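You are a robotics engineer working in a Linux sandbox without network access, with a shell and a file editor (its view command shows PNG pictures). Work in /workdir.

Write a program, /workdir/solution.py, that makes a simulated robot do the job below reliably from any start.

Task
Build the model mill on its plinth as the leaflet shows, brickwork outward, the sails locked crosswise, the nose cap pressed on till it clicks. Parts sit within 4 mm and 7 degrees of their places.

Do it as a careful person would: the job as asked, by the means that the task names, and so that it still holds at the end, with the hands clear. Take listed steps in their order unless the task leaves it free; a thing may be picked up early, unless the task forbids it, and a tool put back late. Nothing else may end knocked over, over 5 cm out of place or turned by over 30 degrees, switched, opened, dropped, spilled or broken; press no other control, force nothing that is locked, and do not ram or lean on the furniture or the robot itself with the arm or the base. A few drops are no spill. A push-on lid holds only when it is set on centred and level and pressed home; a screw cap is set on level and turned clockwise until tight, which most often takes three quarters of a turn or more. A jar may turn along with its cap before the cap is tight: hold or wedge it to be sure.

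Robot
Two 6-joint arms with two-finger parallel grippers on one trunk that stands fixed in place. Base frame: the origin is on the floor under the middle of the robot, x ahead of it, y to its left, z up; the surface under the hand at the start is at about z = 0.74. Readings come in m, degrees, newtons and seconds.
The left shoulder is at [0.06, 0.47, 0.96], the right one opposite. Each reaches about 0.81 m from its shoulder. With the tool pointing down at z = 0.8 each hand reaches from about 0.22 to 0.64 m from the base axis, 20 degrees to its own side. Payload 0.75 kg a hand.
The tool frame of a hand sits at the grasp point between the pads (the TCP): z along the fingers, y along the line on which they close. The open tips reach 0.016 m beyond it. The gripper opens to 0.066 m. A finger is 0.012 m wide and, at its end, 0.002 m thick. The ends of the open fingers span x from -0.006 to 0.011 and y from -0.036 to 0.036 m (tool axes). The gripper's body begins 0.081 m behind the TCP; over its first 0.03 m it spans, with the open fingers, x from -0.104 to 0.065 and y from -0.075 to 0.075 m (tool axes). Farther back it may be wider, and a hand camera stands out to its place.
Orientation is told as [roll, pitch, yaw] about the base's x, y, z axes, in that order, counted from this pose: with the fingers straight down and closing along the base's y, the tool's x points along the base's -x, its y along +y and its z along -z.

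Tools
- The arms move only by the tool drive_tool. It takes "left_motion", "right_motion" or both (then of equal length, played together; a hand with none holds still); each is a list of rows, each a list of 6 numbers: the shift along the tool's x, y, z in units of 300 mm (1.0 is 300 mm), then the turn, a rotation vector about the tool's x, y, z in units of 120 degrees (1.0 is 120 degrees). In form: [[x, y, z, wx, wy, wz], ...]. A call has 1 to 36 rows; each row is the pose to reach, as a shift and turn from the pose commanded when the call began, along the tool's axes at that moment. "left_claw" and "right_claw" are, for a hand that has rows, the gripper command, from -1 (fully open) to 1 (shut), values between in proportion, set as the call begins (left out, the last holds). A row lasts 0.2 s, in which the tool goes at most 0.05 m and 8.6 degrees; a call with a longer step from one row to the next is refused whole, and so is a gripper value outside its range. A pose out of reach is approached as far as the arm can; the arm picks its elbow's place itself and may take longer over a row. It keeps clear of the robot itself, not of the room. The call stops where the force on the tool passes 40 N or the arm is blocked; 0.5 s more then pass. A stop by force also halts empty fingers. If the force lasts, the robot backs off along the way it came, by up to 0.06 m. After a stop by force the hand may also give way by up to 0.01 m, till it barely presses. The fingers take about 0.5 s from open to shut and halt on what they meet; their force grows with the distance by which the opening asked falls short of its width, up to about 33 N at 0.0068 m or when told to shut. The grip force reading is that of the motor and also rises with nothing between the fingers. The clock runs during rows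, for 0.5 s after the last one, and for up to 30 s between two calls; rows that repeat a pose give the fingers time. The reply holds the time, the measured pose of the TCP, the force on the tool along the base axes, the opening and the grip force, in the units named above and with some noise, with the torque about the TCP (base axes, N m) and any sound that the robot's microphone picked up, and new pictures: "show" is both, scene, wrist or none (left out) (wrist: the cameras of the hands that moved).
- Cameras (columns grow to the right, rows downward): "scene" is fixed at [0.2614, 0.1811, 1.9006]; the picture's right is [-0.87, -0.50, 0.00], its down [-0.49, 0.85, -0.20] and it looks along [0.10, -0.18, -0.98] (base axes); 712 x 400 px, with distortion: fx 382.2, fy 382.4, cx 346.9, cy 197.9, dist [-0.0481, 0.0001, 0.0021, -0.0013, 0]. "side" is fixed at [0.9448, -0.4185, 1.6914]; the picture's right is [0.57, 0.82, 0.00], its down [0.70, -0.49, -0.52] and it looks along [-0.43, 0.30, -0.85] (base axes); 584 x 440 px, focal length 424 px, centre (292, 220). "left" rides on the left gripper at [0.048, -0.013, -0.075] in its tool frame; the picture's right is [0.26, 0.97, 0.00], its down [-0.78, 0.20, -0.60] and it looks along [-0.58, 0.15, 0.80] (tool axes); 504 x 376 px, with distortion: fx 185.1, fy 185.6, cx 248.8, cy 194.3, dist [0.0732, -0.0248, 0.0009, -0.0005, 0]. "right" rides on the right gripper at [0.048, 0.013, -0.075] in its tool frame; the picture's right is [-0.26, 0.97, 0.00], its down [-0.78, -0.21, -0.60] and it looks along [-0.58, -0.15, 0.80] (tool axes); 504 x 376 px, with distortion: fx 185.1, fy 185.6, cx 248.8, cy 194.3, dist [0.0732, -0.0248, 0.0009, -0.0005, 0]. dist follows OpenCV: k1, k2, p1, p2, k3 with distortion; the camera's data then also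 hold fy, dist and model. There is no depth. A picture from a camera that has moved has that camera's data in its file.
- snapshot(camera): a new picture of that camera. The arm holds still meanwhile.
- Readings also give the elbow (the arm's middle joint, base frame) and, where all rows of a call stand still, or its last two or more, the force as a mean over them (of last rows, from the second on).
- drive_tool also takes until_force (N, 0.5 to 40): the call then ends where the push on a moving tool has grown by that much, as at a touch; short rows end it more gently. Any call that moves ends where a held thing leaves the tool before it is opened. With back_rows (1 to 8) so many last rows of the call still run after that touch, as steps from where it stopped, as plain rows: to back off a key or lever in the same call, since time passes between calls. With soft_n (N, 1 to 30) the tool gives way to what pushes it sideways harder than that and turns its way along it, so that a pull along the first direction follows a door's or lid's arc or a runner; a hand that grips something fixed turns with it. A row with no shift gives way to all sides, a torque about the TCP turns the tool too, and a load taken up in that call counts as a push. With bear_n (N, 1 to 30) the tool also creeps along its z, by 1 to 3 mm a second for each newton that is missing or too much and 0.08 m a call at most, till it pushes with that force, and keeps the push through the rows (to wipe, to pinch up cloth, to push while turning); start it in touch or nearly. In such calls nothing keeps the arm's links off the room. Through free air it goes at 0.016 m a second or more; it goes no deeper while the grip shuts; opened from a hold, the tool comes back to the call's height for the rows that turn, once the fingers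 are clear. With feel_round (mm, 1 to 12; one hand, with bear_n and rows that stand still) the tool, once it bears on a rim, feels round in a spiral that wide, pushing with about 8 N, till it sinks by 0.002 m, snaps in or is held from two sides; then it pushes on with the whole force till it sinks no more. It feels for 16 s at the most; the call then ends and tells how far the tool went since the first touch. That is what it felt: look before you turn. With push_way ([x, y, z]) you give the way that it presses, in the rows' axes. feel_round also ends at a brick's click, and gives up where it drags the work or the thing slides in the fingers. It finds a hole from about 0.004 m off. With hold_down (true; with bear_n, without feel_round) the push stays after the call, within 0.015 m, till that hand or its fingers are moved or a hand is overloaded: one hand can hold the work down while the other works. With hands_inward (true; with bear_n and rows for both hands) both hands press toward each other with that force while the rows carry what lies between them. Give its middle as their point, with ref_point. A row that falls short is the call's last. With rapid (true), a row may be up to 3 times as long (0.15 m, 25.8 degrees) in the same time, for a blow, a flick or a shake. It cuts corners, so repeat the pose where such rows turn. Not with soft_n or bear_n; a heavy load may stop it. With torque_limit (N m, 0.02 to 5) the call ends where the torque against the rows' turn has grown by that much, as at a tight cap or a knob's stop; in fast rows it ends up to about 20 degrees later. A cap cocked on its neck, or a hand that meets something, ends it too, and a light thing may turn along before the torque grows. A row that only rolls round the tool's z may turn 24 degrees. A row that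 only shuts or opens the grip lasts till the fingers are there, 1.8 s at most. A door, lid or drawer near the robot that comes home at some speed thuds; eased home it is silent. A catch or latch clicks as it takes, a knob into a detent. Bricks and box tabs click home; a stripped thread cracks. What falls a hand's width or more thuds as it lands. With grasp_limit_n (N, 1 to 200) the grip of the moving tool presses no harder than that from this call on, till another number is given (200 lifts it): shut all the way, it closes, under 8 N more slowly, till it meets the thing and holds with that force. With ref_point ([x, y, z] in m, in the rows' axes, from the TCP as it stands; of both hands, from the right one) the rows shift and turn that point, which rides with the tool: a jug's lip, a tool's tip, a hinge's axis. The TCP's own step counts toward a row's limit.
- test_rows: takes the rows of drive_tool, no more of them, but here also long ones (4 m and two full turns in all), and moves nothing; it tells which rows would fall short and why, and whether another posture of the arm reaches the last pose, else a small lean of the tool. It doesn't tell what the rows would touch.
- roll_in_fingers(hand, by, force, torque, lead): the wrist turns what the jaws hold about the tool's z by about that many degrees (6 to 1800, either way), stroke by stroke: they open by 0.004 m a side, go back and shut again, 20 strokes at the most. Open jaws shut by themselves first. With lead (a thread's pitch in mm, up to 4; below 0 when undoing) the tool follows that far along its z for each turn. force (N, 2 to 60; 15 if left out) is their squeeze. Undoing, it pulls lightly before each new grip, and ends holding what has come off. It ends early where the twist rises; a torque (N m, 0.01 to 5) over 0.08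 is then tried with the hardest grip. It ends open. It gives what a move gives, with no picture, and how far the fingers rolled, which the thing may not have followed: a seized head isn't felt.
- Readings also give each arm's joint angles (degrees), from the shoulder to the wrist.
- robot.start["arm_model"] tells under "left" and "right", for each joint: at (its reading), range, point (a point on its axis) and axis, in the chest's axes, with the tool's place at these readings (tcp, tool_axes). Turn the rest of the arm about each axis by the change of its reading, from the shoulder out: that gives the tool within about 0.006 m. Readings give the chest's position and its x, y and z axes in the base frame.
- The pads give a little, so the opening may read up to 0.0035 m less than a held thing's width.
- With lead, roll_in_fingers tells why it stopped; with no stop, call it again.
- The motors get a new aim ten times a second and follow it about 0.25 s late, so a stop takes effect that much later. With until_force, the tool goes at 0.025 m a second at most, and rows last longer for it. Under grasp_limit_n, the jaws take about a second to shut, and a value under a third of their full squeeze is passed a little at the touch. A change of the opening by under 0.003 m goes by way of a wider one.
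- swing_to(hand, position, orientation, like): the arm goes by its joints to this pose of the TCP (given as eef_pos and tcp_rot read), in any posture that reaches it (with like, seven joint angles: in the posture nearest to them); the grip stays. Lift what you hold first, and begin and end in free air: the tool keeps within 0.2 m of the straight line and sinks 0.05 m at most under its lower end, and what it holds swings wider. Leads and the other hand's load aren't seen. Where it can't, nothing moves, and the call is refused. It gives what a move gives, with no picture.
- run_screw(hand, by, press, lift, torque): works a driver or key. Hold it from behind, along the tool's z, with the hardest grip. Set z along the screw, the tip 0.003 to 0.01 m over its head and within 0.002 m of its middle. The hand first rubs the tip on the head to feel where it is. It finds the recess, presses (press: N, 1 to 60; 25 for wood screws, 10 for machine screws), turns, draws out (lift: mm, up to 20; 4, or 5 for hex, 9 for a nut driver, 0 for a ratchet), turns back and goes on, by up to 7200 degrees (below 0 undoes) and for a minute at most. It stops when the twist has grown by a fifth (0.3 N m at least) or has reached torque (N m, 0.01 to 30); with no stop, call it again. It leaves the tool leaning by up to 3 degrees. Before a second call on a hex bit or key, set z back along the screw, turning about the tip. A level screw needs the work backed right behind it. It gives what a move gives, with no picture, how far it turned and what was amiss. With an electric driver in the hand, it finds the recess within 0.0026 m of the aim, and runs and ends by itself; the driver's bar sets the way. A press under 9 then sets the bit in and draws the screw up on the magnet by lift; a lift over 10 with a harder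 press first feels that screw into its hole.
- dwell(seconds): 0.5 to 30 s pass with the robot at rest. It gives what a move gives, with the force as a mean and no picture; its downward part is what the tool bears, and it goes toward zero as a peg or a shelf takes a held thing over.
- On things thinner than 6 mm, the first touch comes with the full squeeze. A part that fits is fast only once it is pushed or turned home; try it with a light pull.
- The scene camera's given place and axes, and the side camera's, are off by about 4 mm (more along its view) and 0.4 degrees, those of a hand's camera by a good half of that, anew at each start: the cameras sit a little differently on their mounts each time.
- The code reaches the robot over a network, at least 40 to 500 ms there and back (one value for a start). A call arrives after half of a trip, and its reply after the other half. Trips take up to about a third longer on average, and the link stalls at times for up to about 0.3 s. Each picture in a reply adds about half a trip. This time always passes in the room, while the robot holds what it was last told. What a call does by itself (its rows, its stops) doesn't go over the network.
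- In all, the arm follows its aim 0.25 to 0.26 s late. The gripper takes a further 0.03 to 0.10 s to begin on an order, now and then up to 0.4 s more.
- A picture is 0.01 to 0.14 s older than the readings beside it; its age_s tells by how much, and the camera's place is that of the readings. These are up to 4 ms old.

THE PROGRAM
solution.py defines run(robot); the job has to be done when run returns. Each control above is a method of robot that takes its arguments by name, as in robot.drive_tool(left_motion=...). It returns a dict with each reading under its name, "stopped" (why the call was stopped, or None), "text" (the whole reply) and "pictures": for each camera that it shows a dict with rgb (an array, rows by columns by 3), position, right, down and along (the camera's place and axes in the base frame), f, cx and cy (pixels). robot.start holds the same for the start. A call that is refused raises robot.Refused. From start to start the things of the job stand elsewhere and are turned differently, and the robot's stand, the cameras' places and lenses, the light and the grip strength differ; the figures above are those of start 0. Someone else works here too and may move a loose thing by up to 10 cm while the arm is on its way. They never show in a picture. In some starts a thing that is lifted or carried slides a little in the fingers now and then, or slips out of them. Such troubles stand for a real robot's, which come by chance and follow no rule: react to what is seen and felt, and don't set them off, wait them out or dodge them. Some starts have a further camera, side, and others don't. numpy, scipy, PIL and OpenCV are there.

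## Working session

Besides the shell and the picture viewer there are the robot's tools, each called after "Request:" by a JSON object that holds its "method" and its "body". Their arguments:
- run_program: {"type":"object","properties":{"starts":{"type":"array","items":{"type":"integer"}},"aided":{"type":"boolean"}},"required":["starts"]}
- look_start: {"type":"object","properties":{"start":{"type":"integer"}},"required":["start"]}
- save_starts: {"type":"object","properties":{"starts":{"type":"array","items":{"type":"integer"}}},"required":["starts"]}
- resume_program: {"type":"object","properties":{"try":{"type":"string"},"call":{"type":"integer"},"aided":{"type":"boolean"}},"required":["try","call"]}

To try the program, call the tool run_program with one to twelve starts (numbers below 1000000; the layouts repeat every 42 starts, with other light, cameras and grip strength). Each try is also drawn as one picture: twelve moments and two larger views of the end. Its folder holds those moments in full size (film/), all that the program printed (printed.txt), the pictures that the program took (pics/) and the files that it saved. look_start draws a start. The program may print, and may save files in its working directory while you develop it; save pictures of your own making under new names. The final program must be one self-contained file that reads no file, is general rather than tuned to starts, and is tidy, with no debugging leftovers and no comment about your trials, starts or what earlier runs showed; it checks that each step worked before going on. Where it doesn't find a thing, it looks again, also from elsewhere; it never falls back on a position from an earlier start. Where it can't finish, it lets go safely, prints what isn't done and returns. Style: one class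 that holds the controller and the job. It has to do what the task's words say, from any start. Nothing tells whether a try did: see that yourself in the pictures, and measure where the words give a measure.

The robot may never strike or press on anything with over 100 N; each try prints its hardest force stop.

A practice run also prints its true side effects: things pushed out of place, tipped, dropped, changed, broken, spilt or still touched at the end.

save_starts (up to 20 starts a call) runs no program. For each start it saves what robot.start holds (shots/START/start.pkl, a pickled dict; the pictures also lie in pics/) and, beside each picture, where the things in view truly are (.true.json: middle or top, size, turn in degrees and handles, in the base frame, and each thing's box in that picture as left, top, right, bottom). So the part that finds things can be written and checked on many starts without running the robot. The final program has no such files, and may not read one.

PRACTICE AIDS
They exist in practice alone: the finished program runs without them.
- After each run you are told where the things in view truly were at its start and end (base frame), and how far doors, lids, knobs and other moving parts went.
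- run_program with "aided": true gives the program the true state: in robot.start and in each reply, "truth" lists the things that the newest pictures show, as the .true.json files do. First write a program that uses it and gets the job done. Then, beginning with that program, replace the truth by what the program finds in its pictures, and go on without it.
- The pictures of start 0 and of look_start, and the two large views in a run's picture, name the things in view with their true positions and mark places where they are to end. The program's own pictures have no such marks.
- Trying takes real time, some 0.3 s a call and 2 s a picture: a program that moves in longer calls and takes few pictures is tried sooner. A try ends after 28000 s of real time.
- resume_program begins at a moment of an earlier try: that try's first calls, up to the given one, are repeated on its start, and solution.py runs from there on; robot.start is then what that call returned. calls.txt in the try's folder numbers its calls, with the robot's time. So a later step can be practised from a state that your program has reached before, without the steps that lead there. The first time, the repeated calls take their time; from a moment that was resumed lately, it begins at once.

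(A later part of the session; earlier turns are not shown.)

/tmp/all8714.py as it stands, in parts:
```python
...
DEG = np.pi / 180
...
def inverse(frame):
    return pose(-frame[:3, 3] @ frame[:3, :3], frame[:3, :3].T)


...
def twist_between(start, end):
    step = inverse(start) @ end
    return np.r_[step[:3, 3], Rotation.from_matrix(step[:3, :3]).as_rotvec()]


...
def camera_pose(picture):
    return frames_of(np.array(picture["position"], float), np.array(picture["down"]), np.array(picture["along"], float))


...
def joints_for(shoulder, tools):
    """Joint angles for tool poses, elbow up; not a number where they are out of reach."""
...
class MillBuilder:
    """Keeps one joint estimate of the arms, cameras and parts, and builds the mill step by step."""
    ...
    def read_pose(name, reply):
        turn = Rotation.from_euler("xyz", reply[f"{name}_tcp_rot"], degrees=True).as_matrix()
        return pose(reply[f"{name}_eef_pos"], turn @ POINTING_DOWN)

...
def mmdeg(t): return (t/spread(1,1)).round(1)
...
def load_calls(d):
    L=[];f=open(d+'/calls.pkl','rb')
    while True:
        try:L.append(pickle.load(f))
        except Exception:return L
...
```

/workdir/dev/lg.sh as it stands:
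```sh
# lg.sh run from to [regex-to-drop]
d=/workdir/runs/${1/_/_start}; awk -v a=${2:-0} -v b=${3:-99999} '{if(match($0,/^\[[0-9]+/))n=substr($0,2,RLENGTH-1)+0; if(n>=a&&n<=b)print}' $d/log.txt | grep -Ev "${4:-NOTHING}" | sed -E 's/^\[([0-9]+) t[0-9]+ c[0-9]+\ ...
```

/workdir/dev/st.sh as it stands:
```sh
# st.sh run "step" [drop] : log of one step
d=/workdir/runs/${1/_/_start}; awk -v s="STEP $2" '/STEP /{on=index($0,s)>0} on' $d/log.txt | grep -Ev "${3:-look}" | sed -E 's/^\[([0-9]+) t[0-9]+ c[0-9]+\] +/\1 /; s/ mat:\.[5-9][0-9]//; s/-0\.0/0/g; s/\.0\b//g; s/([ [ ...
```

```bash
cd /workdir && cat src/c_pictures.py
```

```text
# ---------------------------------------------------------------- pictures

DIRECTIONS = 8
CONTRAST = np.array([[0.33, 0.34, 0.33], [0.8, -0.8, 0], [0.4, 0.4, -0.8]], np.float32)
TONES = np.array([[1 / 3, 1 / 3, 1 / 3], [1, -1, 0], [0.5, 0.5, -1]], np.float32)
SOFTNESS = np.array([0.2, 0.07, 0.07], np.float32)


def camera_pose(picture):
    return frames_of(np.array(picture["position"], float), np.array(picture["down"]), np.array(picture["along"], float))


def view_of(picture, mat_colour):
    """A picture with its lens, and room for what is worked out from it."""
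    rgb = np.asarray(picture["rgb"], np.uint8)
    return Record(rgb=rgb, size=np.array(rgb.shape[1::-1]), distances=None, tints={},
                  mat_colour=mat_colour, focal=(picture["f"], picture.get("fy", picture["f"])),
                  centre=(picture["cx"], picture["cy"]), distortion=picture.get("dist", [0] * 5))


def project(view, points):
    """Pixels of points given in the camera's axes; those out of sight land far outside."""
    x, y = points[..., 0], points[..., 1]
    depth = np.maximum(points[..., 2], 0.2 * np.sqrt(x * x + y * y) + 1e-9)
    x, y = x / depth, y / depth
    k1, k2, p1, p2, _ = view.distortion
    square = np.minimum(x * x + y * y, 3.2)
    gain = 1 + square * (k1 + k2 * square) + 2 * (p1 * y + p2 * x)
    pixels = np.empty(points.shape[:-1] + (2,), points.dtype)
    pixels[..., 0] = (x * gain + p2 * square) * view.focal[0] + view.centre[0]
    pixels[..., 1] = (y * gain + p1 * square) * view.focal[1] + view.centre[1]
    return pixels


def in_picture(view, pixels, border=3):
    return ((pixels > border) & (pixels < view.size - 1 - border)).all(-1)


def sample(image, pixels, method=cv2.INTER_LINEAR):
    grid = pixels.reshape(len(pixels), -1, 2).astype(np.float32)
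    values = cv2.remap(image, grid, None, method, borderMode=cv2.BORDER_REPLICATE)
    return values.reshape(pixels.shape[:-1] + image.shape[2:])


def tint_of(view, colours):
    """How well (0 to 1) each pixel matches one of the named colours."""
    for name in set(colours) - set(view.tints):
        logs = np.log((np.arange(256)[:, None] + 8) / (view.mat_colour + 8)).astype(np.float32)
        tones = cv2.transform(cv2.LUT(view.rgb, logs[None]), TONES / SOFTNESS[:, None])
        low, high = np.array(COLOURS[name], np.float32).T / SOFTNESS
        view.tints[name] = np.uint8(255 * np.exp(np.square(tones - np.clip(tones, low, high)) @ np.full(3, -0.5, np.float32)))
    return np.maximum.reduce([view.tints[name] for name in colours]) if colours else None


def in_sight(view, points, blockers):
    """Which points, in the camera's axes, are in the picture and behind neither a thing nor an arm."""
    seen = in_picture(view, project(view, points)) & (points[:, 2] > 0.01)
    blockers = [*view.fingers, *blockers]
    balls = np.array([*((*carry(at, other.centre), other.radius) for other, at in blockers), *view.arms])
    along = unit(points) @ balls[:, :3].T
    nearest = np.clip(along, 0, np.linalg.norm(points, axis=1, keepdims=True))
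    crossed = np.sum(balls[:, :3] ** 2, 1) + nearest * (nearest - 2 * along) < balls[:, 3] ** 2
    seen &= ~crossed[:, len(blockers):].any(1)
    for (other, at), near in zip(blockers, crossed.T):
        doubt = seen & near
        if doubt.any():
            seen[doubt] = ~hides(other, at, np.zeros(3), points[doubt])
    return seen


def visible_edges(view, model, frame, blockers=(), most=200):
    """Points on the model's edges that the camera sees; poses are in the camera's axes."""
    sight = unit(inverse(frame)[:3, 3] - model.points)
    first, second = np.sum(model.first * sight, 1), np.sum(model.second * sight, 1)
    outline = (first > 0) != (second > 0)
    facing = np.minimum(first, second)
    chosen = np.nonzero(outline | (model.kind == SHARP) & (facing > 0.1) | (model.kind == DRAWN) & (facing > 0.25))[0]
    points = carry(frame, model.points[chosen])
    pixels = project(view, points)
    stride = project(view, points + model.along[chosen] @ frame[:3, :3].T * model.step[chosen, None]) - pixels
    lengths = np.linalg.norm(stride, axis=1) * in_picture(view, pixels)
    gap = max(2.0, lengths.sum() / most)
    few = np.nonzero(np.diff(np.floor(np.r_[0, np.cumsum(lengths)] / gap)))[0]
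    few = few[in_sight(view, points[few], [(model, frame), *blockers])]
    chosen, points, pixels = chosen[few], points[few], pixels[few]
    normals = unit(stride[few])[:, ::-1] * [1, -1]
    outward = (model.first[chosen] + model.second[chosen]) @ frame[:3, :3].T
    normals[np.sum((project(view, points + outward * 1e-4) - pixels) * normals, 1) < 0] *= -1
    crease = ~outline[chosen] & (model.kind[chosen] == SHARP)
    return Record(points=model.points[chosen], pixels=pixels, normals=normals, outline=outline[chosen], crease=crease,
                  weight=np.where(crease, 0.4, 1), length=np.maximum(lengths[few], gap).sum())


def edge_rates(view, edges, frame):
    """Pixels by which each edge point moves along its normal for a twist of the model."""
    points = carry(frame, edges.points)
    pixels = project(view, points)
    slope = np.stack([np.sum((project(view, points + axis * 1e-6) - pixels) * edges.normals, 1) * 1e6
                      for axis in frame[:3, :3].T], 1)
    return np.c_[slope, np.cross(edges.points, slope)]


def find_edges(view, edges, reach, tint=None):
    """The three best steps in colour along each edge point's normal: offsets (pixels) and qualities."""
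    offsets = np.arange(-2 * reach - 3, 2 * reach + 4) / 2
    across = edges.pixels[:, None] + offsets[:, None] * edges.normals[:, None]
    along = edges.normals[:, None, ::-1] * [1, -1]
    profile = np.mean([sample(view.rgb, across + along * side, cv2.INTER_CUBIC) for side in (-1, 0, 1)], 0) @ CONTRAST.T
    steps = np.linalg.norm(profile[:, 3:] + profile[:, 2:-1] - profile[:, 1:-2] - profile[:, :-3], axis=2) / 2
    before, here, after = steps[:, :-2], steps[:, 1:-1], steps[:, 2:]
    peak = (here > before) & (here >= after) & (here > 1.6)
    where = offsets[2:-3] + 0.25 + 0.25 * (before - after) / np.minimum(before - 2 * here + after, -1e-6) * peak
    strength = here / (profile[:, 2:-3, 0] + 25)
    quality = peak * strength ** 2 / (strength ** 2 + np.where(edges.crease, 0.035, 0.06)[:, None] ** 2)
    if tint is not None:
        inside = sample(tint, edges.pixels[:, None] + (where[..., None] - 1.6) * edges.normals[:, None])
        quality = quality * np.where((edges.outline | edges.crease)[:, None], 0.12 + 0.88 * inside / 255, 1)
    best = np.argsort(-quality * np.exp(-0.5 * (where / reach) ** 2), axis=1)[:, :3]
    return np.take_along_axis(where, best, 1), np.take_along_axis(quality, best, 1)


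def edge_distances(view):
    """For each direction and pixel, the distance in quarter pixels to the nearest edge that faces that way."""
    if view.distances is None:
        smooth = cv2.GaussianBlur(view.rgb @ CONTRAST.T, (0, 0), 0.6)
        dx, dy = (cv2.Scharr(smooth, -1, *order, scale=1 / 32) for order in ((1, 0), (0, 1)))
        xx, yy, xy = (dx * dx).sum(2), (dy * dy).sum(2), (dx * dy).sum(2)
        angle = 0.5 * np.arctan2(2 * xy, xx - yy)
        size = np.sqrt(xx + yy)
        thin = cv2.Canny(*[(20 * size * part(angle)).astype(np.int16) for part in (np.cos, np.sin)], 25, 40, L2gradient=True)
        edge = (thin > 0) & (size > 0.024 * (smooth[..., 0] + 25))
        turns = angle * DIRECTIONS / np.pi
        facing = [np.abs((turns - k + DIRECTIONS / 2) % DIRECTIONS - DIRECTIONS / 2) < 0.95 for k in range(DIRECTIONS)]
        distances = [cv2.distanceTransform(np.uint8(~(edge & way)), cv2.DIST_L2, 3) for way in facing]
        view.distances = np.uint8(np.minimum(distances, 60) * 4)
    return view.distances


def look_up(view, maps, pixels, *layer):
    column, row = (np.minimum(np.maximum(pixels[..., k] + 0.5, 0), view.rgb.shape[1 - k] - 1).astype(np.int32) for k in (0, 1))
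    return maps[(*layer, row, column)]


def edge_support(view, edges, pixels, tolerance, tint=None):
    """How well (0 to 1) the picture bears out each edge point if it lay at the given pixels."""
    direction = np.rint(np.arctan2(edges.normals[:, 1], edges.normals[:, 0]) * DIRECTIONS / np.pi).astype(int) % DIRECTIONS
    support = np.maximum(1 - look_up(view, edge_distances(view), pixels, direction) / (4.0 * tolerance), 0)
    if tint is not None:
        inside = look_up(view, tint, pixels - edges.normals * (1 + 0.25 * tolerance))
        support = support * np.where(edges.outline | edges.crease, 0.15 + 0.85 * inside / 255, 1)
    return support


def rough_move(model, sights, edges, covariance, blur, random):
    """Samples moves of the model, ever closer to those that the pictures bear out."""
    best = np.zeros(6)
    for count, tolerance in zip((500, 200, 150, 150, 150), np.geomspace(np.clip(blur, 3, 9), 2.5, 5)):
        twists = random.multivariate_normal(best, covariance, count, check_valid="ignore")
        twists[0] = best
        moves = np.concatenate([rotation(twists[:, 3:]), twists[:, :3, None]], 2)
        scores = 0
        for (view, frame, _), seen in zip(sights, edges):
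            pixels = project(view, carry(frame, carry_each(moves, seen.points)).astype(np.float32))
            scores = scores + edge_support(view, seen, pixels, tolerance, tint_of(view, model.colours)) @ seen.weight
        leaders = twists[np.argsort(-scores)[:20]]
        best, covariance = leaders[0], np.cov(leaders.T)
    return nudged(np.eye(4), best)


def align(model, sights, covariance, random):
    """Lays a model on its pictures. A sight is (view, the pose expected in the camera's axes, what may hide it).
    Gives the model's move, what the pictures tell about it, and the share of its edges that they bear out."""
    def edges_after(move, most):
        return [visible_edges(view, model, frame @ move, blockers, most) for view, frame, blockers in sights]

    fit = Record(move=np.eye(4), information=np.zeros((6, 6)), score=0.0, length=0.0)
    edges = edges_after(fit.move, 220)
    if sum(len(seen.points) for seen in edges) < 10:
        return fit
    rates = np.vstack([edge_rates(view, seen, frame) for (view, frame, _), seen in zip(sights, edges)])
    blur = np.sqrt(np.mean(np.sum(rates @ covariance * rates, 1)))
    widths = (1.6, 1.0, 0.7, 0.7)
    if blur > 1.5:
        fit.move = rough_move(model, sights, edges_after(fit.move, 130), covariance * 1.5, blur, random)
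        widths = (3.0, 2.2, 2.0) + widths
    prior = np.linalg.inv(covariance)
    for width in widths:
        if blur > 1.5 and width in (3.0, 1.6):
            edges = edges_after(fit.move, 220)
        information, pull, borne, total = np.zeros((6, 6)), np.zeros(6), 0.0, 1e-9
        for (view, frame, _), seen in zip(sights, edges):
            if len(seen.points):
                seen.pixels = project(view, carry(frame @ fit.move, seen.points))
                offsets, quality = find_edges(view, seen, int(2 * width + 2), tint_of(view, model.colours))
                shares = quality * np.exp(-0.5 * (offsets / width) ** 2)
                borne, total = borne + shares.max(1) ** 0.7 @ seen.weight, total + seen.weight.sum()
                shares *= (seen.weight * min(1, 30 / len(shares)) / (shares.sum(1) + 0.15) / 0.6 ** 2)[:, None]
                rates = edge_rates(view, seen, frame @ fit.move)
                information += rates.T * shares.sum(1) @ rates
                pull += rates.T @ np.sum(shares * offsets, 1)
        step = np.linalg.solve(prior + information, pull - prior @ twist_between(np.eye(4), fit.move))
        fit = Record(move=nudged(fit.move, step), information=information, score=borne / total,
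                     length=sum(seen.length for seen in edges))
    return fit


def paint_match(model, sights):
    """How well (0 to 1) the model's painted patches show their colours."""
    matches = []
    for points, normal, colours in model.patches:
        found = []
        for view, frame, blockers in sights:
            spots = carry(frame, points * MM)
            seen = in_sight(view, spots, blockers) & (unit(spots) @ frame[:3, :3] @ normal < -0.25)
            found += list(look_up(view, tint_of(view, colours), project(view, spots[seen])) / 255)
        matches += [min(np.mean(found) / 0.5, 1)] if len(found) > 3 else []
    return min(matches, default=1.0)
```

```bash
cd /workdir && for r in 43 45 48 49 53 55 56 61 63 66 74 77; do echo "== $r"; grep -E "TROUBLE|END" runs/021_start$r/log.txt | sed -E 's/ add\/.*\// </' | cut -c1-110 | head -14; done
```

```text
== 43
[597 t1194 c125] TROUBLE the medium storey is not where the hand is <close_on
[604 t1210 c126] TROUBLE the medium storey is not where it was seen <inspect
[946 t1912 c204] TROUBLE a pose was out of reach <check_move
[955 t1933 c205] TROUBLE the ring is not where it was seen <inspect
[1001 t2048 c217] TROUBLE the ring was not found <search
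[1047 t2160 c228] TROUBLE the ring was not found <search
[1093 t2275 c239] TROUBLE the ring was not found <search
[1145 t2398 c250] TROUBLE the ring was not found <search
[1193 t2509 c260] TROUBLE the ring was not found <search
[1193 t2509 c260] END 16 roof 326
== 45
[815 t1289 c153] TROUBLE the ring does not go home <press_home
[995 t1518 c184] TROUBLE the dark sail does not go in <pass_gate
[1092 t1618 c198] TROUBLE the dark sail does not go in <pass_gate
[1181 t1711 c215] TROUBLE the dark sail does not go in <pass_gate
[1382 t1988 c250] END 20 nose cap 266
== 48
[184 t299 c56] TROUBLE the left arm does not reach that far <follow
[437 t722 c89] TROUBLE the left railing is not where the hand is <close_on
[1137 t1776 c189] END 20 nose cap 266
== 49
[137 t281 c100] TROUBLE the left arm does not reach that far <follow
[479 t930 c139] TROUBLE the right arm does not reach that far <follow
[513 t1005 c143] TROUBLE the right railing is not where the hand is <close_on
[526 t1039 c145] TROUBLE the right railing is not where the hand is <close_on
[543 t1080 c147] TROUBLE the right railing is not where the hand is <close_on
[551 t1103 c148] TROUBLE the left arm does not reach that far <follow
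[563 t1134 c149] TROUBLE the right railing is not where the hand is <close_on
[949 t1869 c198] TROUBLE the fingers missed the fantail <close_on
[970 t1913 c201] TROUBLE the fingers missed the fantail <close_on
[977 t1929 c203] TROUBLE the fantail is not where it was seen <inspect
[990 t1962 c207] TROUBLE no grasp was found for the fantail <choose_pick
[994 t1971 c210] TROUBLE no grasp was found for the fantail <choose_pick
[999 t1984 c211] TROUBLE no grasp was found for the fantail <choose_pick
[1003 t1993 c213] TROUBLE no grasp was found for the fantail <choose_pick
== 53
[303 t500 c105] TROUBLE the left window wall does not sit in its place <fit
[483 t800 c135] TROUBLE the left railing is not where the hand is <close_on
[818 t1358 c185] TROUBLE the fantail sticks in its holder <draw_out
[835 t1379 c186] TROUBLE the fantail sticks in its holder <draw_out
[855 t1411 c188] TROUBLE the fantail sticks in its holder <draw_out
[873 t1438 c190] TROUBLE the fantail sticks in its holder <draw_out
[889 t1464 c194] TROUBLE the fantail sticks in its holder <draw_out
[910 t1503 c197] TROUBLE the fantail sticks in its holder <draw_out
[926 t1523 c198] TROUBLE the fantail sticks in its holder <draw_out
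[941 t1541 c200] TROUBLE the fantail sticks in its holder <draw_out
[958 t1572 c203] TROUBLE the fantail sticks in its holder <draw_out
[977 t1596 c204] TROUBLE the fantail sticks in its holder <draw_out
[980 t1606 c204] END 14 head 266
== 55
[1030 t1648 c215] TROUBLE the ring does not go home <press_home
[1288 t2020 c255] END 20 nose cap 267
== 56
[86 t180 c72] TROUBLE the fantail left the left hand <check_move
[215 t397 c86] TROUBLE the left arm does not reach that far <follow
[844 t1568 c169] TROUBLE no grasp was found for the fantail <choose_pick
[844 t1568 c170] TROUBLE no grasp was found for the fantail <choose_pick
[844 t1568 c170] TROUBLE no grasp was found for the fantail <choose_pick
[844 t1568 c171] TROUBLE no grasp was found for the fantail <choose_pick
[844 t1568 c172] TROUBLE no grasp was found for the fantail <choose_pick
[844 t1568 c173] TROUBLE no grasp was found for the fantail <choose_pick
[844 t1568 c173] TROUBLE no grasp was found for the fantail <choose_pick
[844 t1568 c174] TROUBLE no grasp was found for the fantail <choose_pick
[844 t1568 c175] TROUBLE no grasp was found for the fantail <choose_pick
[844 t1568 c176] TROUBLE no grasp was found for the fantail <choose_pick
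[846 t1581 c176] END 14 head 267
== 61
[238 t388 c85] TROUBLE the right window wall does not go in <pass_gate
[330 t525 c93] TROUBLE the right window wall does not go in <pass_gate
[532 t829 c120] TROUBLE the doorstep is not where the hand is <close_on
[539 t842 c121] TROUBLE the doorstep is not where it was seen <inspect
[1237 t1929 c221] TROUBLE the light sail does not go home <press_home
[1306 t2029 c235] TROUBLE the light sail does not go home <press_home
[1433 t2225 c258] END 20 nose cap 287
== 63
[900 t1455 c184] TROUBLE the ring does not sit in its place <fit
[916 t1508 c205] TROUBLE the fingers missed the ring <close_on
[952 t1593 c233] TROUBLE the ring is not where it was seen <inspect
[968 t1630 c239] TROUBLE the ring is not where the hand is <close_on
[974 t1644 c240] TROUBLE the ring is not where it was seen <inspect
[986 t1669 c242] TROUBLE the ring is not where it was seen <inspect
[995 t1686 c244] TROUBLE the ring is not where it was seen <inspect
[1006 t1712 c248] TROUBLE the ring is not where it was seen <inspect
[1036 t1767 c255] TROUBLE the ring left the left hand <check_move
[1088 t1862 c268] TROUBLE the ring was not found <search
[1091 t1872 c268] END 16 roof 333
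== 66
[432 t688 c99] END 7 back railing 268
== 74
[249 t454 c100] TROUBLE the door wall does not sit in its place <fit
[333 t618 c115] TROUBLE the doorstep is not where the hand is <close_on
[350 t650 c120] TROUBLE the doorstep is not where the hand is <close_on
[360 t676 c127] TROUBLE the doorstep is not where it was seen <inspect
[416 t797 c139] TROUBLE the doorstep does not go home <press_home
[903 t1686 c204] TROUBLE the fingers missed the fantail <close_on
[918 t1720 c208] TROUBLE the fingers missed the fantail <close_on
[938 t1759 c211] TROUBLE the fantail left the right hand <check_move
[960 t1800 c214] TROUBLE the fingers missed the fantail <close_on
[979 t1835 c218] TROUBLE the fantail left the right hand <check_move
[1000 t1871 c220] TROUBLE the fingers missed the fantail <close_on
[1016 t1904 c224] TROUBLE the fingers missed the fantail <close_on
[1033 t1937 c228] TROUBLE the fingers missed the fantail <close_on
[1053 t1975 c232] TROUBLE the fingers missed the fantail <close_on
== 77
[244 t524 c82] TROUBLE the fingers missed the left window wall <close_on
[286 t622 c87] TROUBLE the left window wall is not where the hand is <close_on
[298 t649 c88] TROUBLE the left window wall is not where the hand is <close_on
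[506 t1061 c112] TROUBLE the deck does not go in <pass_gate
[614 t1274 c123] TROUBLE the deck does not go in <pass_gate
[1204 t2507 c209] TROUBLE the ring does not sit in its place <fit
[1204 t2507 c209] END 16 roof 263
```

```bash
cd /workdir && bash dev/st.sh 021_49 "back window wall" 'NOTHING'; grep SURVEY runs/021_start49/log.txt; echo; bash dev/st.sh 021_77 "left window wall" 'NOTHING'; grep SURVEY runs/021_start77/log.txt; tail -30 runs/021_start66/log.txt | cut -c1-200
```

```text
70 STEP back window wall
72 look l backwall:.47
74 look l
74 look l backwall:.84
74 look l backwall:.82
74 inspect back window wall .81 [0 .1 -3.8 4.7 .4 -.4] at [-105 220.1 31.6] up [0 0 1]
74 search left window wall
76 look s
77 look s
80 look l
80 found .89 [-105.4 320.4 31.6] up [0 0 1]
80 take left left window wall cost 7.8 w 6 slant 0 at [21 0 41] dir [-.7 0 -.7]
84 look l leftwall:.87
86 look l leftwall:.84
89 look l leftwall:.89
95 look l leftwall:.87
95 took gap 4.8 4.8 [.1 -.2 0 .1 .2 -.2]
95 fit back window wall left [-30.7 68.1 34.1 -44.5 59.7 -104.4]
99 look r plin:.85 leftwall:.88
100 look l plin:.79 leftwall:.85
102 look l plin:.78 leftwall:.89
103 look r plin:.85 leftwall:.69
106 lined [-.2 -.1 47.9 .2 .1 .3]
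108 look r plin:.86 leftwall:.78
109 look l plin:.81 leftwall:.82
109 saw [.4 -.1 45.9 -.9 -.7 -.8] v0 [-.3 1.3 44.3] base [-.1 .2 -.1 .1 -.1 0]
114 look l plin:.81 leftwall:.89
115 look r plin:.84 leftwall:.71
119 lined [-1.4 -1.6 53.3 -.2 .2 .1]
121 look r plin:.86 leftwall:.74
121 saw [-.4 -2.7 52.6 -1 .7 -.2] v.8 [-.4 -2.5 53.5] base [-.1 .4 0 .1 -.1 0]
122 look l plin:.79 leftwall:.87
123 look r plin:.85 leftwall:.73
127 lined [-.4 -.1 52.3 -.1 .1 .1]
129 look r plin:.85 leftwall:.75
130 look l plin:.81 leftwall:.86
130 saw [-1.8 .4 45.5 -.3 4.3 .2] v1 [.6 .3 43.7] base [.2 .5 -.1 .1 -.1 .1]
132 look r plin:.84 leftwall:.78
133 look l plin:.80 leftwall:.85
133 saw [-2.7 0 44.5 -.5 4.5 .1] v0 [0 .2 43] base [.2 .5 -.1 .1 -.1 .2]
136 look l plin:.79 leftwall:.90
137 look r plin:.85 leftwall:.78
137 TROUBLE the left arm does not reach that far <follow
138 STEP back window wall
138 change pass [-110.1 30.6 141.1] up [0 0 1]
141 look l leftwall:.78
144 look r leftwall:.84
144 take right left window wall cost 7.8 w 6 slant 0 at [-21 0 41] dir [.7 0 -.7]
148 look r leftwall:.81
150 look r leftwall:.80
152 look r leftwall:.80
161 look r leftwall:.80
161 took gap 4.9 4.9 [-1.1 .5 -.1 0 -1.2 0]
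161 fit back window wall right [31.6 65.8 38.3 39.7 57 107.2]
165 look l plin:.78 leftwall:.83
166 look r plin:.85 leftwall:.83
168 look r plin:.84 leftwall:.91
169 look l plin:.78 leftwall:.72
169 lined [.4 -.7 49.3 0 -.4 -.1]
171 look l plin:.77 leftwall:.74
172 look r plin:.86 leftwall:.83
172 saw [-1.4 -.5 45 -.7 -.3 .5] v0 [.5 2.2 44.1] base [.1 -.5 0 0 0 -.1]
174 look l plin:.77 leftwall:.71
174 saw [.3 -.4 41.3 -.7 .2 .6] v0 [1.5 .3 40.1] base [.1 -.4 0 0 0 -.2]
178 look r plin:.85 leftwall:.88
179 look l plin:.77 leftwall:.69
183 lined [.6 -.5 15.5 -.3 0 .1]
185 look l plin:.76 leftwall:.79
185 saw [-.3 .8 8.6 -.1 -.1 .2] v1 [.4 1.2 9] base [-.4 -.8 -.1 0 0 -.4]
187 look l plin:.76 leftwall:.78
187 saw [-.1 .1 7 -.3 -.2 .3] v0 [.9 .7 8.5] base [-.6 -.8 0 0 0 -.4]
189 look l plin:.79 leftwall:.83
190 look r plin:.81 leftwall:.88
190 saw [-1.3 -1.1 -2 -.5 -.4 .1] v0 [.9 .3 1.4] base [-.5 -.9 0 0 .1 -.3]
194 look r plin:.84 leftwall:.95
195 look l plin:.78 leftwall:.79
195 left [.1 .2 .5 .3 -.1 .3] base [-.6 -.9 0 0 .1 -.3]
195 DONE back window wall [.1 .2 .5 .3 -.1 .3]
[70 t129 c84] SURVEY leftwall:0.20? door:0.66 deck:0.63 widestor:0.48 narrstor:0.62

205 STEP left window wall
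207 look l leftwall:.46
210 look l leftwall:.49
210 look l leftwall:.59
210 look l leftwall:.75
210 inspect left window wall .49 [-2.7 .7 1.8 -7.4 1.4 2.3] at [-103.9 171.2 30.6] up [0 0 -1]
210 take left left window wall cost 12.5 w 6 slant 0 at [0 0 20] dir [-.3 0 1]
213 look l leftwall:.62
215 look l leftwall:.65
217 look l leftwall:.63
221 look l leftwall:.70
221 took gap 5.1 5.1 [.2 -.3 .5 1 1.5 -.9]
221 change pass [-124 -106.1 172.1] up [-.7 .2 -.6]
225 look l leftwall:.57
228 look r leftwall:.54
228 take right left window wall cost 12.5 w 49 slant 0 at [-28 0 24.7] dir [1 0 0]
232 look r medistor:.30 leftwall:.60
234 look r leftwall:.54
239 look r leftwall:.52
244 took gap 0 0 
244 TROUBLE the fingers missed the left window wall <close_on
246 STEP left window wall
246 change pass [-116.4 32.8 177.5] up [-.1 .3 -.9]
249 look l leftwall:.57
253 look r leftwall:.71
253 take right left window wall cost 12.5 w 49 slant 0 at [-28 0 24.7] dir [1 0 0]
257 look r leftwall:.66
261 look r leftwall:.71
263 look r leftwall:.69
272 look r leftwall:.60
272 took gap 49.1 49.1 [-1.6 0 -2.7 .1 .6 .3]
272 change pass [-107.6 -123.4 86.9] up [-.7 -.1 .7]
276 look r leftwall:.81
280 look l leftwall:.52
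280 take left left window wall cost 12.5 w 6 slant 0 at [0 0 41] dir [0 0 -1]
284 look l leftwall:.60
286 look l leftwall:.61
286 took gap 49.1 18.9 
286 TROUBLE the left window wall is not where the hand is <close_on
288 STEP left window wall
288 change pass [-112.3 -116.3 82.3] up [-.3 .2 .9]
292 look r leftwall:.81
295 look l leftwall:.52
295 take left left window wall cost 12.5 w 6 slant 0 at [0 0 41] dir [-.5 0 -.9]
298 look l leftwall:.64
298 took gap 49.1 19 
298 TROUBLE the left window wall is not where the hand is <close_on
300 STEP left window wall
300 change pass [-103.9 -110.1 142.1] up [.1 -.3 .9]
304 look r leftwall:.64
308 look l leftwall:.48
308 take left left window wall cost 12.5 w 6 slant 0 at [0 0 41] dir [-.5 0 -.9]
311 look l leftwall:.67
313 look l leftwall:.64
315 look l leftwall:.51
322 look l leftwall:.54
322 took gap 5.5 5.3 [0 -.2 -.7 -.4 -.9 2]
322 fit left window wall left [-49.9 42.3 77.8 32.4 46.8 115.9]
328 look r plin:.74 leftwall:.61
329 look l plin:.72 leftwall:.53
331 look l plin:.76 leftwall:.56
332 look r plin:.72 leftwall:.62
334 lined [-.3 -.1 50.1 -.2 0 -.4]
336 look r plin:.74 leftwall:.58
336 saw [-3.7 1.9 48.8 .7 2.6 .3] v0 [-2.9 1.9 48.4] base [.1 .2 -.4 .2 .2 -.1]
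338 look l plin:.83 leftwall:.56
339 look r plin:.75 leftwall:.64
341 lined [0 0 49.6 0 0 -.3]
343 look r plin:.75 leftwall:.63
343 saw [.8 -1.5 40.8 -.3 -.2 -.1] v.8 [1 -1.8 40.8] base [0 .3 0 .1 0 0]
345 look l plin:.84 leftwall:.57
346 look r plin:.70 leftwall:.47
346 lined [-.3 -.2 16.7 -.1 .3 .2]
348 look r plin:.76 leftwall:.68
348 saw [1.1 -.6 5.7 0 -.7 .1] v1 [.3 -.8 6.2] base [-.1 .4 0 .1 0 0]
350 look r plin:.80 leftwall:.52
350 saw [.7 1.1 .3 .3 .1 .3] v0 [-.2 .8 .8] base [-.1 .4 -.2 .1 .1 0]
354 look l plin:.81 leftwall:.66
355 look r plin:.76 leftwall:.55
355 left [-.2 .4 .3 -.9 0 0] base [-.1 .3 -.1 .1 .1 0]
355 DONE left window wall [-.2 .4 .3 -.9 0 0]
[69 t137 c55] SURVEY doorwall:0.69 leftwall:0.54 door:0.49
    ~~~~~~^^
  File "solution.py", line 2281, in <lambda>
    if not self.attempt(lambda: self.add(step), 10):
                                ~~~~~~~~^^^^^^
  File "solution.py", line 2395, in add
    s.say('STEP',step.name);save_state(s,f'state{s.robot.n:04d}.pkl');super().add(step);s.say('DONE',step.name,vec(mmdeg(twist_between(s.drawn_place(step),s.built[step.name].value))))
                                                                      ~~~~~~~~~~~^^^^^^
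  File "solution.py", line 2266, in add
    self.fit(step, thing)
    ~~~~~~~~^^^^^^^^^^^^^
  File "solution.py", line 2383, in fit
    s.base0=s.built[step.base].value;save_state(s,f'state{s.robot.n:04d}.pkl');s.say(' fit',step.name,t.holder.name,vec(s.postures(t.holder,s.seat(step)@inverse(t.value))/DEG));super().fit(step,t)
                                                                                                                                                                                 ~~~~~~~~~~~^^^^^^^^
  File "solution.py", line 2218, in fit
    if gate.height - self.misfit(step, thing)[2] < THROUGH:
                     ~~~~~~~~~~~^^^^^^^^^^^^^
  File "solution.py", line 2041, in misfit
    return twist_between(seat, frame)
  File "solution.py", line 67, in twist_between
    return np.r_[step[:3, 3], Rotation.from_matrix(step[:3, :3]).as_rotvec()]
                              ~~~~~~~~~~~~~~~~~~~~^^^^^^^^^^^^^^
  File "scipy/spatial/transform/_rotation.pyx", line 1159, in scipy.spatial.transform._rotation.Rotation.from_matrix
    u, s, vh = gufunc(a, signature=signature)
               ~~~~~~^^^^^^^^^^^^^^^^^^^^^^^^
    raise LinAlgError("SVD did not converge")
numpy.linalg.LinAlgError: SVD did not converge

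[432 t688 c99] END 7 back railing 268
```

```bash
cd /workdir && bash dev/lg.sh 021_66 400 440 | head -40; python3 dev/txt.py 021_66 430 432 2>&1 | cut -c1-700; cat dev/txt.py dev/calls.py dev/show.py; cat dev/off.py; cat dev/harness.py
```

```text
401 look r deck:.76 leftrail:.57
402 look l deck:.77 leftrail:.63
404 lined [-.5 -.4 11.4 0 -.2 -.2]
406 look l deck:.82 leftrail:.59
406 saw [.1 1.1 3.6 -.2 .1 .1] v1 [.2 .8 3.9] base [.1 -.3 .1 .2 0 0]
408 look l deck:.81 leftrail:.63
408 saw [.2 .5 .8 -1.1 .4 -.2] v0 [.7 -.9 .9] base [1.3 -.3 .8 .4 .8 .3]
412 look r deck:.82 leftrail:.63
413 look l deck:.77 leftrail:.57
413 left [.1 .1 1.1 .5 .1 0] base [-.5 0 .2 .2 0 .3]
413 DONE back railing [-.1 -.5 1.5 .8 .1 .2]
413 STEP left railing
413 take right back railing cost 2.1 w 4 slant 0 at [12.9 0 17] dir [-.7 0 -.7]
416 look r backrail:.69
419 look r backrail:.67
421 look r backrail:.69
426 look r backrail:.82
426 took gap 3 3 [.6 .6 -1.2 -4 -.5 -4]
426 fit left railing right [64.1 69 25.3 -45.5 73.7 -109.5]
431 look l leftrail:.45 deck:.66 backrail:.58
432 look r 
Traceback (most recent call last):
  File "solution.py", line 2403, in guarded
    try:f()
        ~^^
  File "solution.py", line 2281, in build
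    if not self.attempt(lambda: self.add(step), 10):
           ~~~~~~~~~~~~^^^^^^^^^^^^^^^^^^^^^^^^^^^^
  File "solution.py", line 2246, in attempt
    action()
    ~~~~~~^^
  File "solution.py", line 2281, in <lambda>
    if not self.attempt(lambda: self.add(step), 10):
                                ~~~~~~~~^^^^^^
  File "solution.py", line 2395, in add
    s.say('STEP',step.name);save_state(s,f'state{s.robot.n:04d}.pkl');super().add(step);s.say('DONE',step.name,vec(mmdeg(twist_between(s.drawn_place(step),s.built[step.na
                                                                      ~~~~~~~~~~~^^^^^^
  File "solution.py", line 2266, in add
    self.fit(step, thing)
    ~~~~~~~~^^^^^^^^^^^^^
430 left joints allow a turn about the tool's z of: [310.0, -40.0]
# txt.py run from to : reply lines that are not readings
import sys,pickle,re
f=open('/workdir/runs/'+sys.argv[1].replace('_','_start')+'/calls.pkl','rb');n=-1;a,b=map(int,sys.argv[2:4])
while 1:
    try:k,kw,r=pickle.load(f)
    except Exception:break
    if not isinstance(r,dict):
        if a<=n<=b:print('REFUSED',r[:200])
        continue
    n+=1
    if a<=n<=b and k!='snapshot':print(n,' | '.join(l for l in r['text'].split('\n') if not re.match(r'(left_|right_|time|chest)',l))[:400])
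# calls.py run from to : motion calls with readings
import sys,pickle,numpy as np
f=open('/workdir/runs/'+sys.argv[1].replace('_','_start')+'/calls.pkl','rb');n=-1;a,b=map(int,sys.argv[2:4])
while 1:
    try:k,kw,r=pickle.load(f)
    except Exception:break
    if not isinstance(r,dict):continue
    n+=1
    if a<=n<=b:
        if k=='snapshot':print(n,'snap',kw['camera']);continue
        h='left' if 'left_motion' in kw or kw.get('hand')=='left' else 'right';j=r[h+'_joint angles']
        print(n,k[:5],h[0],len(kw.get(h+'_motion',[])),f't{r["time"]:.0f}',' '.join(f'{x*1e3:.1f}' for x in r[h+'_eef_pos']),'J',*(j[:2]+j[3:]),'F',*r[h+'_wrist_force'],f'g{r[h+"_finger_gap"]*1e3:.1f}',(r['stopped'] or '')[:17])
# show.py run n[:x,y,w,h,scale][o] ...   raw pictures (o: overlay) of call numbers
import sys,pickle,cv2,numpy as np,glob
d=glob.glob('/workdir/runs/'+sys.argv[1].replace('_','_start'))[0];f=open(d+'/calls.pkl','rb');L=[]
while 1:
    try:c=pickle.load(f)
    except Exception:break
    if isinstance(c[2],dict):L.append(c)
n0=L[0][1].get('n',0)
I=[]
for a in sys.argv[2:]:
    o=a.endswith('o');a=a.rstrip('o');n,*c=a.split(':');n=int(n)
    im=cv2.imread(f'{d}/ov/{n:04d}.jpg') if o else (255*(cv2.imdecode(list(L[n-n0][2]['pictures'].values())[0]['rgb'],1)[...,::-1]/255)**.8).astype(np.uint8);k=2 if o else 1
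    x,y,w,h,s=map(float,c[0].split(',')) if c else (0,0,im.shape[1]/k,im.shape[0]/k,1)
    im=cv2.resize(im[int(y*k):int((y+h)*k),int(x*k):int((x+w)*k)],None,fx=s/k,fy=s/k,interpolation=cv2.INTER_CUBIC if s>k else cv2.INTER_AREA);cv2.putText(im,str(n),(3,14),0,.5,(0,255,255),1);I.append(im)
h=max(i.shape[0] for i in I);w=max(i.shape[1] for i in I);cols=min(len(I),max(1,1520//w));O=np.zeros((h*-(-len(I)//cols),w*cols,3),np.uint8)
for k,i in enumerate(I):O[k//cols*h:k//cols*h+i.shape[0],k%cols*w:k%cols*w+i.shape[1]]=i
cv2.imwrite('/workdir/tmp/a.png',O)
import os,sys
os.environ['OFFLINE']='1';os.environ['OMP_NUM_THREADS']='1';os.environ['OPENBLAS_NUM_THREADS']='1'
sys.path.insert(0,'/workdir');import mk
_fn=f'/tmp/all{os.getpid()}.py';_s=mk.source()+open('/workdir/dev/harness.py').read();open(_fn,'w').write(_s);exec(compile(_s,_fn,'exec'))
def use(n): exec(compile(open(f'/workdir/dev/{n}.py').read(),f'/workdir/dev/{n}.py','exec'),globals());return globals()
def free_survey(cls,d,upto=999):
    b=cls(Replay(d));R=b.robot;done=set();b.views=[]
    while R.i+1<len(R.L) and R.n<upto:
        k,kw,r=R.L[R.i+1]
        if k!='snapshot':b.note(getattr(R,k)());continue
        c=[c for c in b.cameras+[a.camera for a in b.arms] if c.name==kw['camera']][0]
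        if c.holder and c not in done:done.add(c);b.calibrate_camera(c.holder)
        elif not b.mat.known:b.find_mat();b.find_leaflet([b.look(c) for c in b.cameras])
        else:b.views.append(b.look(c))
    return b
def _hook(t,e,tb):
    for f in traceback.extract_tb(tb)[-4:]:print(' ',f.name,f.lineno,f.line[:150])
    print(t.__name__,e)
sys.excepthook=_hook
import pickle,time,os,sys,gzip,resource,traceback
np.set_printoptions(precision=2,suppress=True,linewidth=170)
cv2.setNumThreads(1)
LOGF=None
def log(*a):
    global LOGF
    if LOGF is None: LOGF=sys.stdout if os.environ.get('OFFLINE') else open('log.txt','w',buffering=1)
    print(*a,file=LOGF)
def mmdeg(t): return (t/spread(1,1)).round(1)
class Rec:
    def __init__(s,r):
        s.r=r;s.start=r.start;s.Refused=r.Refused;s.n=0;s.t=0;s.truth={};s.f=open('calls.pkl','wb');s.save('start',{},r.start)
    def save(s,k,kw,r):
        if isinstance(r,dict):
            s.t=r.get('time',s.t);r=dict(r);r['pictures']={c:{**p,'rgb':cv2.imencode('.png',np.asarray(p['rgb'],np.uint8),[cv2.IMWRITE_PNG_COMPRESSION,1])[1]} for c,p in (r.get('pictures') or {}).items()}
            for l in r.get('text','').split('\n'):
                if any(w in l for w in('sound','click','thud','heard')): log('   SOUND',s.n,l)
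        pickle.dump((k,kw,r),s.f);s.f.flush()
    def __getattr__(s,k):
        def call(**kw):
            try:r=getattr(s.r,k)(**kw)
            except s.Refused as e:s.save(k,kw,str(e));log('REFUSED',k,e);raise
            s.n+=1;s.save(k,kw,r);return r
        return call
def load_calls(d):
    L=[];f=open(d+'/calls.pkl','rb')
    while True:
        try:L.append(pickle.load(f))
        except Exception:return L
def unpack(r): return {**r,'pictures':{c:{**p,'rgb':cv2.imdecode(p['rgb'],1)} for c,p in r['pictures'].items()}}
class Diverged(BaseException):pass
class Replay:
    class Refused(Exception):pass
    def __init__(s,d,n=0):
        s.L=[c for c in load_calls(d)];s.start=unpack(s.L[0][2]);s.n=n;s.t=0
        s.i=[i for i,c in enumerate(s.L) if isinstance(c[2],dict)][n]
    def __getattr__(s,k):
        def call(**kw):
            s.i+=1
            if s.i>=len(s.L):raise Diverged('end')
            k0,kw0,r=s.L[s.i]
            if k0!=k or kw0.get('camera')!=kw.get('camera'):raise Diverged(f'call {s.n+1}: {k} {kw.get("camera")} vs {k0} {kw0.get("camera")}')
            if isinstance(r,str):raise s.Refused(r)
            s.n+=1;s.t=r.get('time',s.t);return unpack(r)
        return call
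class Pk(pickle.Pickler):
    def persistent_id(s,o):
        if o is Record:return 'Record'
        if isinstance(o,Record) and id(o) in s.models:return s.models[id(o)]
def model_table(b):
    T={t.name:t.model for t in(b.mat,b.plinth,b.leaflet)};T.update({s.name:s.model for s in b.steps});T.update(f0=b.fingers[0],f1=b.fingers[1]);return T
def save_state(b,fn,**more):
    with open(fn,'wb') as f:
        p=Pk(f,2);p.models={id(m):n for n,m in model_table(b).items()};p.dump({**{k:v for k,v in vars(b).items() if k not in('robot','steps','views')},**more})
def load_state(b,fn):
    T=model_table(b);T['Record']=Record;u=pickle.Unpickler(open(fn,'rb'));u.persistent_load=lambda k:T[k];vars(b).update(u.load())
def slim(v): return Record(**{**vars(v),'image':None,'distances':None,'tints':{}})
def overlay(b,v,sc=2,only=None,crop=None):
    o=cv2.resize((255*(v.rgb[...,::-1]/255)**.75).astype(np.uint8),None,fx=sc,fy=sc,interpolation=cv2.INTER_CUBIC)
    for t in b.things() if only is None else only:
        _,f,bl=b.sight(v,b.where(t),t);e=visible_edges(v,t.model,f,bl,2000)
        for p,ol in zip(e.pixels,e.outline):cv2.circle(o,tuple(np.rint(((p+.5)*sc-.5)*16).astype(int).tolist()),12,(255,0,255) if ol else (255,255,0),-1,cv2.LINE_AA,4)
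    if crop is not None:
        c=project(v,carry(inverse(v.pose),crop[0]));w,h=crop[1:];x,y=np.clip(c-[w,h],0,v.size-[2*w,2*h]);o=o[int(y*sc):int(y*sc)+int(2*h*sc),int(x*sc):int(x*sc)+int(2*w*sc)]
    return o
def montage(I,cols,out):
    h=max(i.shape[0] for i in I);w=max(i.shape[1] for i in I);O=np.zeros((h*((len(I)+cols-1)//cols),w*cols,3),np.uint8)
    for k,i in enumerate(I):O[k//cols*h:k//cols*h+i.shape[0],k%cols*w:k%cols*w+i.shape[1]]=i
    cv2.imwrite(out,O)
def short(t): return ''.join(w[:4] for w in t.name.replace('window ','').split())
```

```bash
cd /workdir && python3 dev/calls.py 021_66 425 432; python3 dev/calls.py 021_49 96 137 | grep -v snap; python3 - <<'E'
import pickle
f=open('/workdir/runs/021_start66/calls.pkl','rb')
k,kw,r=pickle.load(f)
print(r['arm_model']['right'])
E
```

```text
425 drive r 6 t668 404.8 -304.9 816.9 J 19.7 48.7 73.1 11.7 103.2 18.0 F 0.4 -0.1 -0.9 g3.0 
426 snap right
427 drive l 19 t672 286.1 362.9 1030.8 J 25.4 -27.0 122.2 0.0 74.9 85.9 F -0.8 -1.3 -0.6 g66.1 
428 drive r 27 t679 493.1 -0.1 960.9 J 57.9 55.4 28.2 -36.6 80.8 -94.0 F -6.5 -12.2 -1.7 g3.0 
429 drive r 12 t682 465.9 52.8 882.9 J 64.1 68.8 19.7 -44.6 77.6 -113.3 F -5.0 -9.3 1.4 g3.0 
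430 drive l 29 t688 470.0 162.3 877.5 J 18.0 32.2 108.8 97.6 56.6 134.3 F -0.5 -0.7 0.4 g66.1 
431 snap left
432 snap right
96 drive l 31 t219 573.6 27.8 875.8 J 30.5 63.4 31.1 41.6 65.2 110.1 F -10.3 5.7 0.4 g4.8 
97 drive r 12 t222 477.0 -143.1 967.6 J 51.3 23.3 85.4 -44.8 59.1 56.1 F -4.9 -5.0 -0.7 g66.0 
98 drive r 8 t225 469.1 15.5 887.5 J 62.7 46.6 67.8 -65.1 51.2 54.5 F 0.0 0.2 -0.4 g66.0 
101 drive l 3 t228 573.5 27.9 864.0 J 30.5 64.0 32.0 41.9 64.1 109.4 F -4.4 2.6 -0.6 g4.8 
104 drive l 3 t231 573.9 27.1 860.0 J 30.6 64.3 32.3 42.2 63.4 109.0 F 12.4 -7.8 -0.4 g4.8 
105 drive l 3 t233 571.1 27.5 860.0 J 30.6 64.1 32.6 42.3 64.0 108.9 F 0.2 1.0 -1.6 g4.8 
106 drive l 3 t234 571.7 26.2 859.6 J 30.7 64.1 32.7 42.4 63.5 108.9 F 11.8 -7.0 -1.7 g4.8 
107 drive l 6 t236 570.6 26.0 856.1 J 30.7 64.6 32.6 42.6 63.7 108.1 F -8.9 4.7 -1.7 g4.8 
110 drive l 3 t239 572.2 26.5 866.7 J 30.7 63.9 31.8 41.7 64.4 109.2 F -5.4 3.9 -1.2 g4.8 
111 drive l 3 t240 571.4 26.6 861.3 J 30.7 64.5 31.5 41.8 64.5 109.3 F -2.2 1.9 -2.6 g4.8 
112 drive l 3 t242 571.4 26.4 860.1 J 30.7 64.3 32.3 42.1 63.9 108.8 F 4.1 -3.2 -1.0 g4.8 
113 drive l 3 t244 572.1 26.6 860.0 J 30.7 64.1 32.7 42.1 63.5 109.0 F 13.9 -8.8 -2.9 g4.8 
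116 drive l 3 t247 572.1 25.3 863.8 J 30.6 64.1 32.4 43.1 63.7 108.4 F 9.5 -5.3 -0.2 g4.8 
117 drive l 3 t248 570.4 26.0 861.8 J 30.6 64.0 32.8 43.1 64.0 108.6 F -8.3 4.7 -1.3 g4.8 
118 drive l 3 t250 569.6 26.6 858.3 J 30.6 64.0 33.4 43.2 63.6 108.1 F -7.9 4.7 -1.8 g4.8 
119 drive l 3 t251 572.8 25.2 864.4 J 30.6 64.0 32.5 43.2 63.5 108.7 F 8.8 -5.2 -0.1 g4.8 
120 drive l 27 t258 573.4 26.4 864.5 J 30.4 63.6 33.4 43.5 63.0 107.6 F -11.3 7.8 2.2 g4.8 
124 drive l 3 t261 572.5 27.8 862.2 J 30.5 63.5 33.5 42.7 63.1 108.9 F 1.2 -0.1 -0.3 g4.8 
125 drive l 3 t263 572.5 27.8 861.7 J 30.6 63.5 33.5 42.3 63.1 109.1 F 0.9 -1.7 -1.1 g4.8 
126 drive l 3 t264 573.0 26.4 862.6 J 30.7 63.5 33.4 42.5 62.9 109.0 F 9.6 -5.4 0.3 g4.8 
127 drive l 3 t266 571.5 26.4 864.4 J 30.7 63.5 33.3 42.5 63.5 108.9 F -9.8 6.5 -0.9 g4.8 
128 drive l 32 t273 571.1 27.3 855.9 J 30.7 63.5 34.8 42.7 62.2 107.9 F -6.2 3.3 -0.4 g4.8 
131 drive l 5 t277 571.2 26.8 855.2 J 30.7 63.7 34.7 43.1 62.2 107.7 F 1.0 0.0 -0.5 g4.8 
134 drive l 3 t280 571.4 26.5 869.7 J 30.7 63.0 33.1 42.4 63.8 109.1 F -7.5 3.5 -0.1 g4.8 
135 drive l 3 t281 570.9 27.2 861.9 J 30.7 63.3 34.1 42.5 63.1 108.8 F 7.3 -3.7 -0.6 g4.8 
{'at': [53.54, 24.34, 0.0, 70.19, 0.02, 86.86, 53.22], 'range': [[-175.0, 175.0], [-104.0, 70.0], [0.0, 0.0], [2.0, 178.0], [-175.0, 175.0], [-105.0, 126.0], [-175.0, 175.0]], 'point': [[0.06, -0.47, -0.0481], [0.06, -0.47, 0.0], [0.06, -0.47, 0.0], [0.1657, -0.3269, 0.2488], [0.2842, -0.1666, 0.233], [0.3434, -0.0864, 0.2251], [0.3419, -0.0884, 0.1204]], 'axis': [[0.0, 0.0, 1.0], [-0.8043, 0.5943, 0.0], [0.0, 0.0, 0.0], [-0.8043, 0.5943, 0.0], [0.5924, 0.8018, -0.0789], [-0.8043, 0.5943, 0.0004], [-0.0147, -0.0193, -0.9997]], 'slides': [False, False, False, False, False, False, False], 'tcp': [0.3406, -0.0902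, 0.0254], 'tool_axes': [[-0.9999, -0.0046, 0.014], [-0.0048, 0.9998, -0.0192], [-0.0139, -0.0192, -0.9997]]}
```

```bash
cd /workdir/dev && python3 - <<'E'
from off import *
L=[c for c in load_calls('/workdir/runs/021_start66') if isinstance(c[2],dict)]
sh=np.array([.06,-.47,.96])
lens=inverse(MillBuilder.read_pose('right',L[0][2]))@camera_pose(L[0][2]['pictures']['right'])
for n in range(425,433):
    r=L[n][2];p=MillBuilder.read_pose('right',r)
    print(n,joints_for(sh,p)/DEG,r['right_joint angles'],r['chest position'])
    if 'right' in r['pictures']:
        q=camera_pose(r['pictures']['right'])@inverse(lens);print('   pic',joints_for(sh,q)/DEG,mmdeg(twist_between(p,q)))
import glob
for d in sorted(glob.glob('/workdir/runs/021_start*')):
    L=[c for c in load_calls(d) if isinstance(c[2],dict)]
    for h,s in(('left',1),('right',-1)):
        J=np.array([r[h+'_joint angles'] for _,_,r in L])[:,[0,1,3,4,5,6]];Q=np.array([joints_for(np.array([.06,.47*s,.96]),MillBuilder.read_pose(h,r)) for _,_,r in L])/DEG
        m=J[:,2]<35
        print(d[-2:],h,'min elbow',J[:,2].min(),'max sh',J[:,1].max(),'n<35',m.sum(),'diff',np.nanmean((Q-J)[m][:,1:3],0) if m.any() else '')
E
```

```text
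425 [ 19.69  48.71  73.18  11.65 103.12  18.01] [19.7, 48.7, 0.0, 73.1, 11.7, 103.2, 18.0] [0.0001, -0.0, 0.9602]
  <module> 6 
  read_pose 994 turn = Rotation.from_euler("xyz", reply[f"{name}_tcp_rot"], degrees=True).as_matrix()
KeyError 'right_tcp_rot'
```

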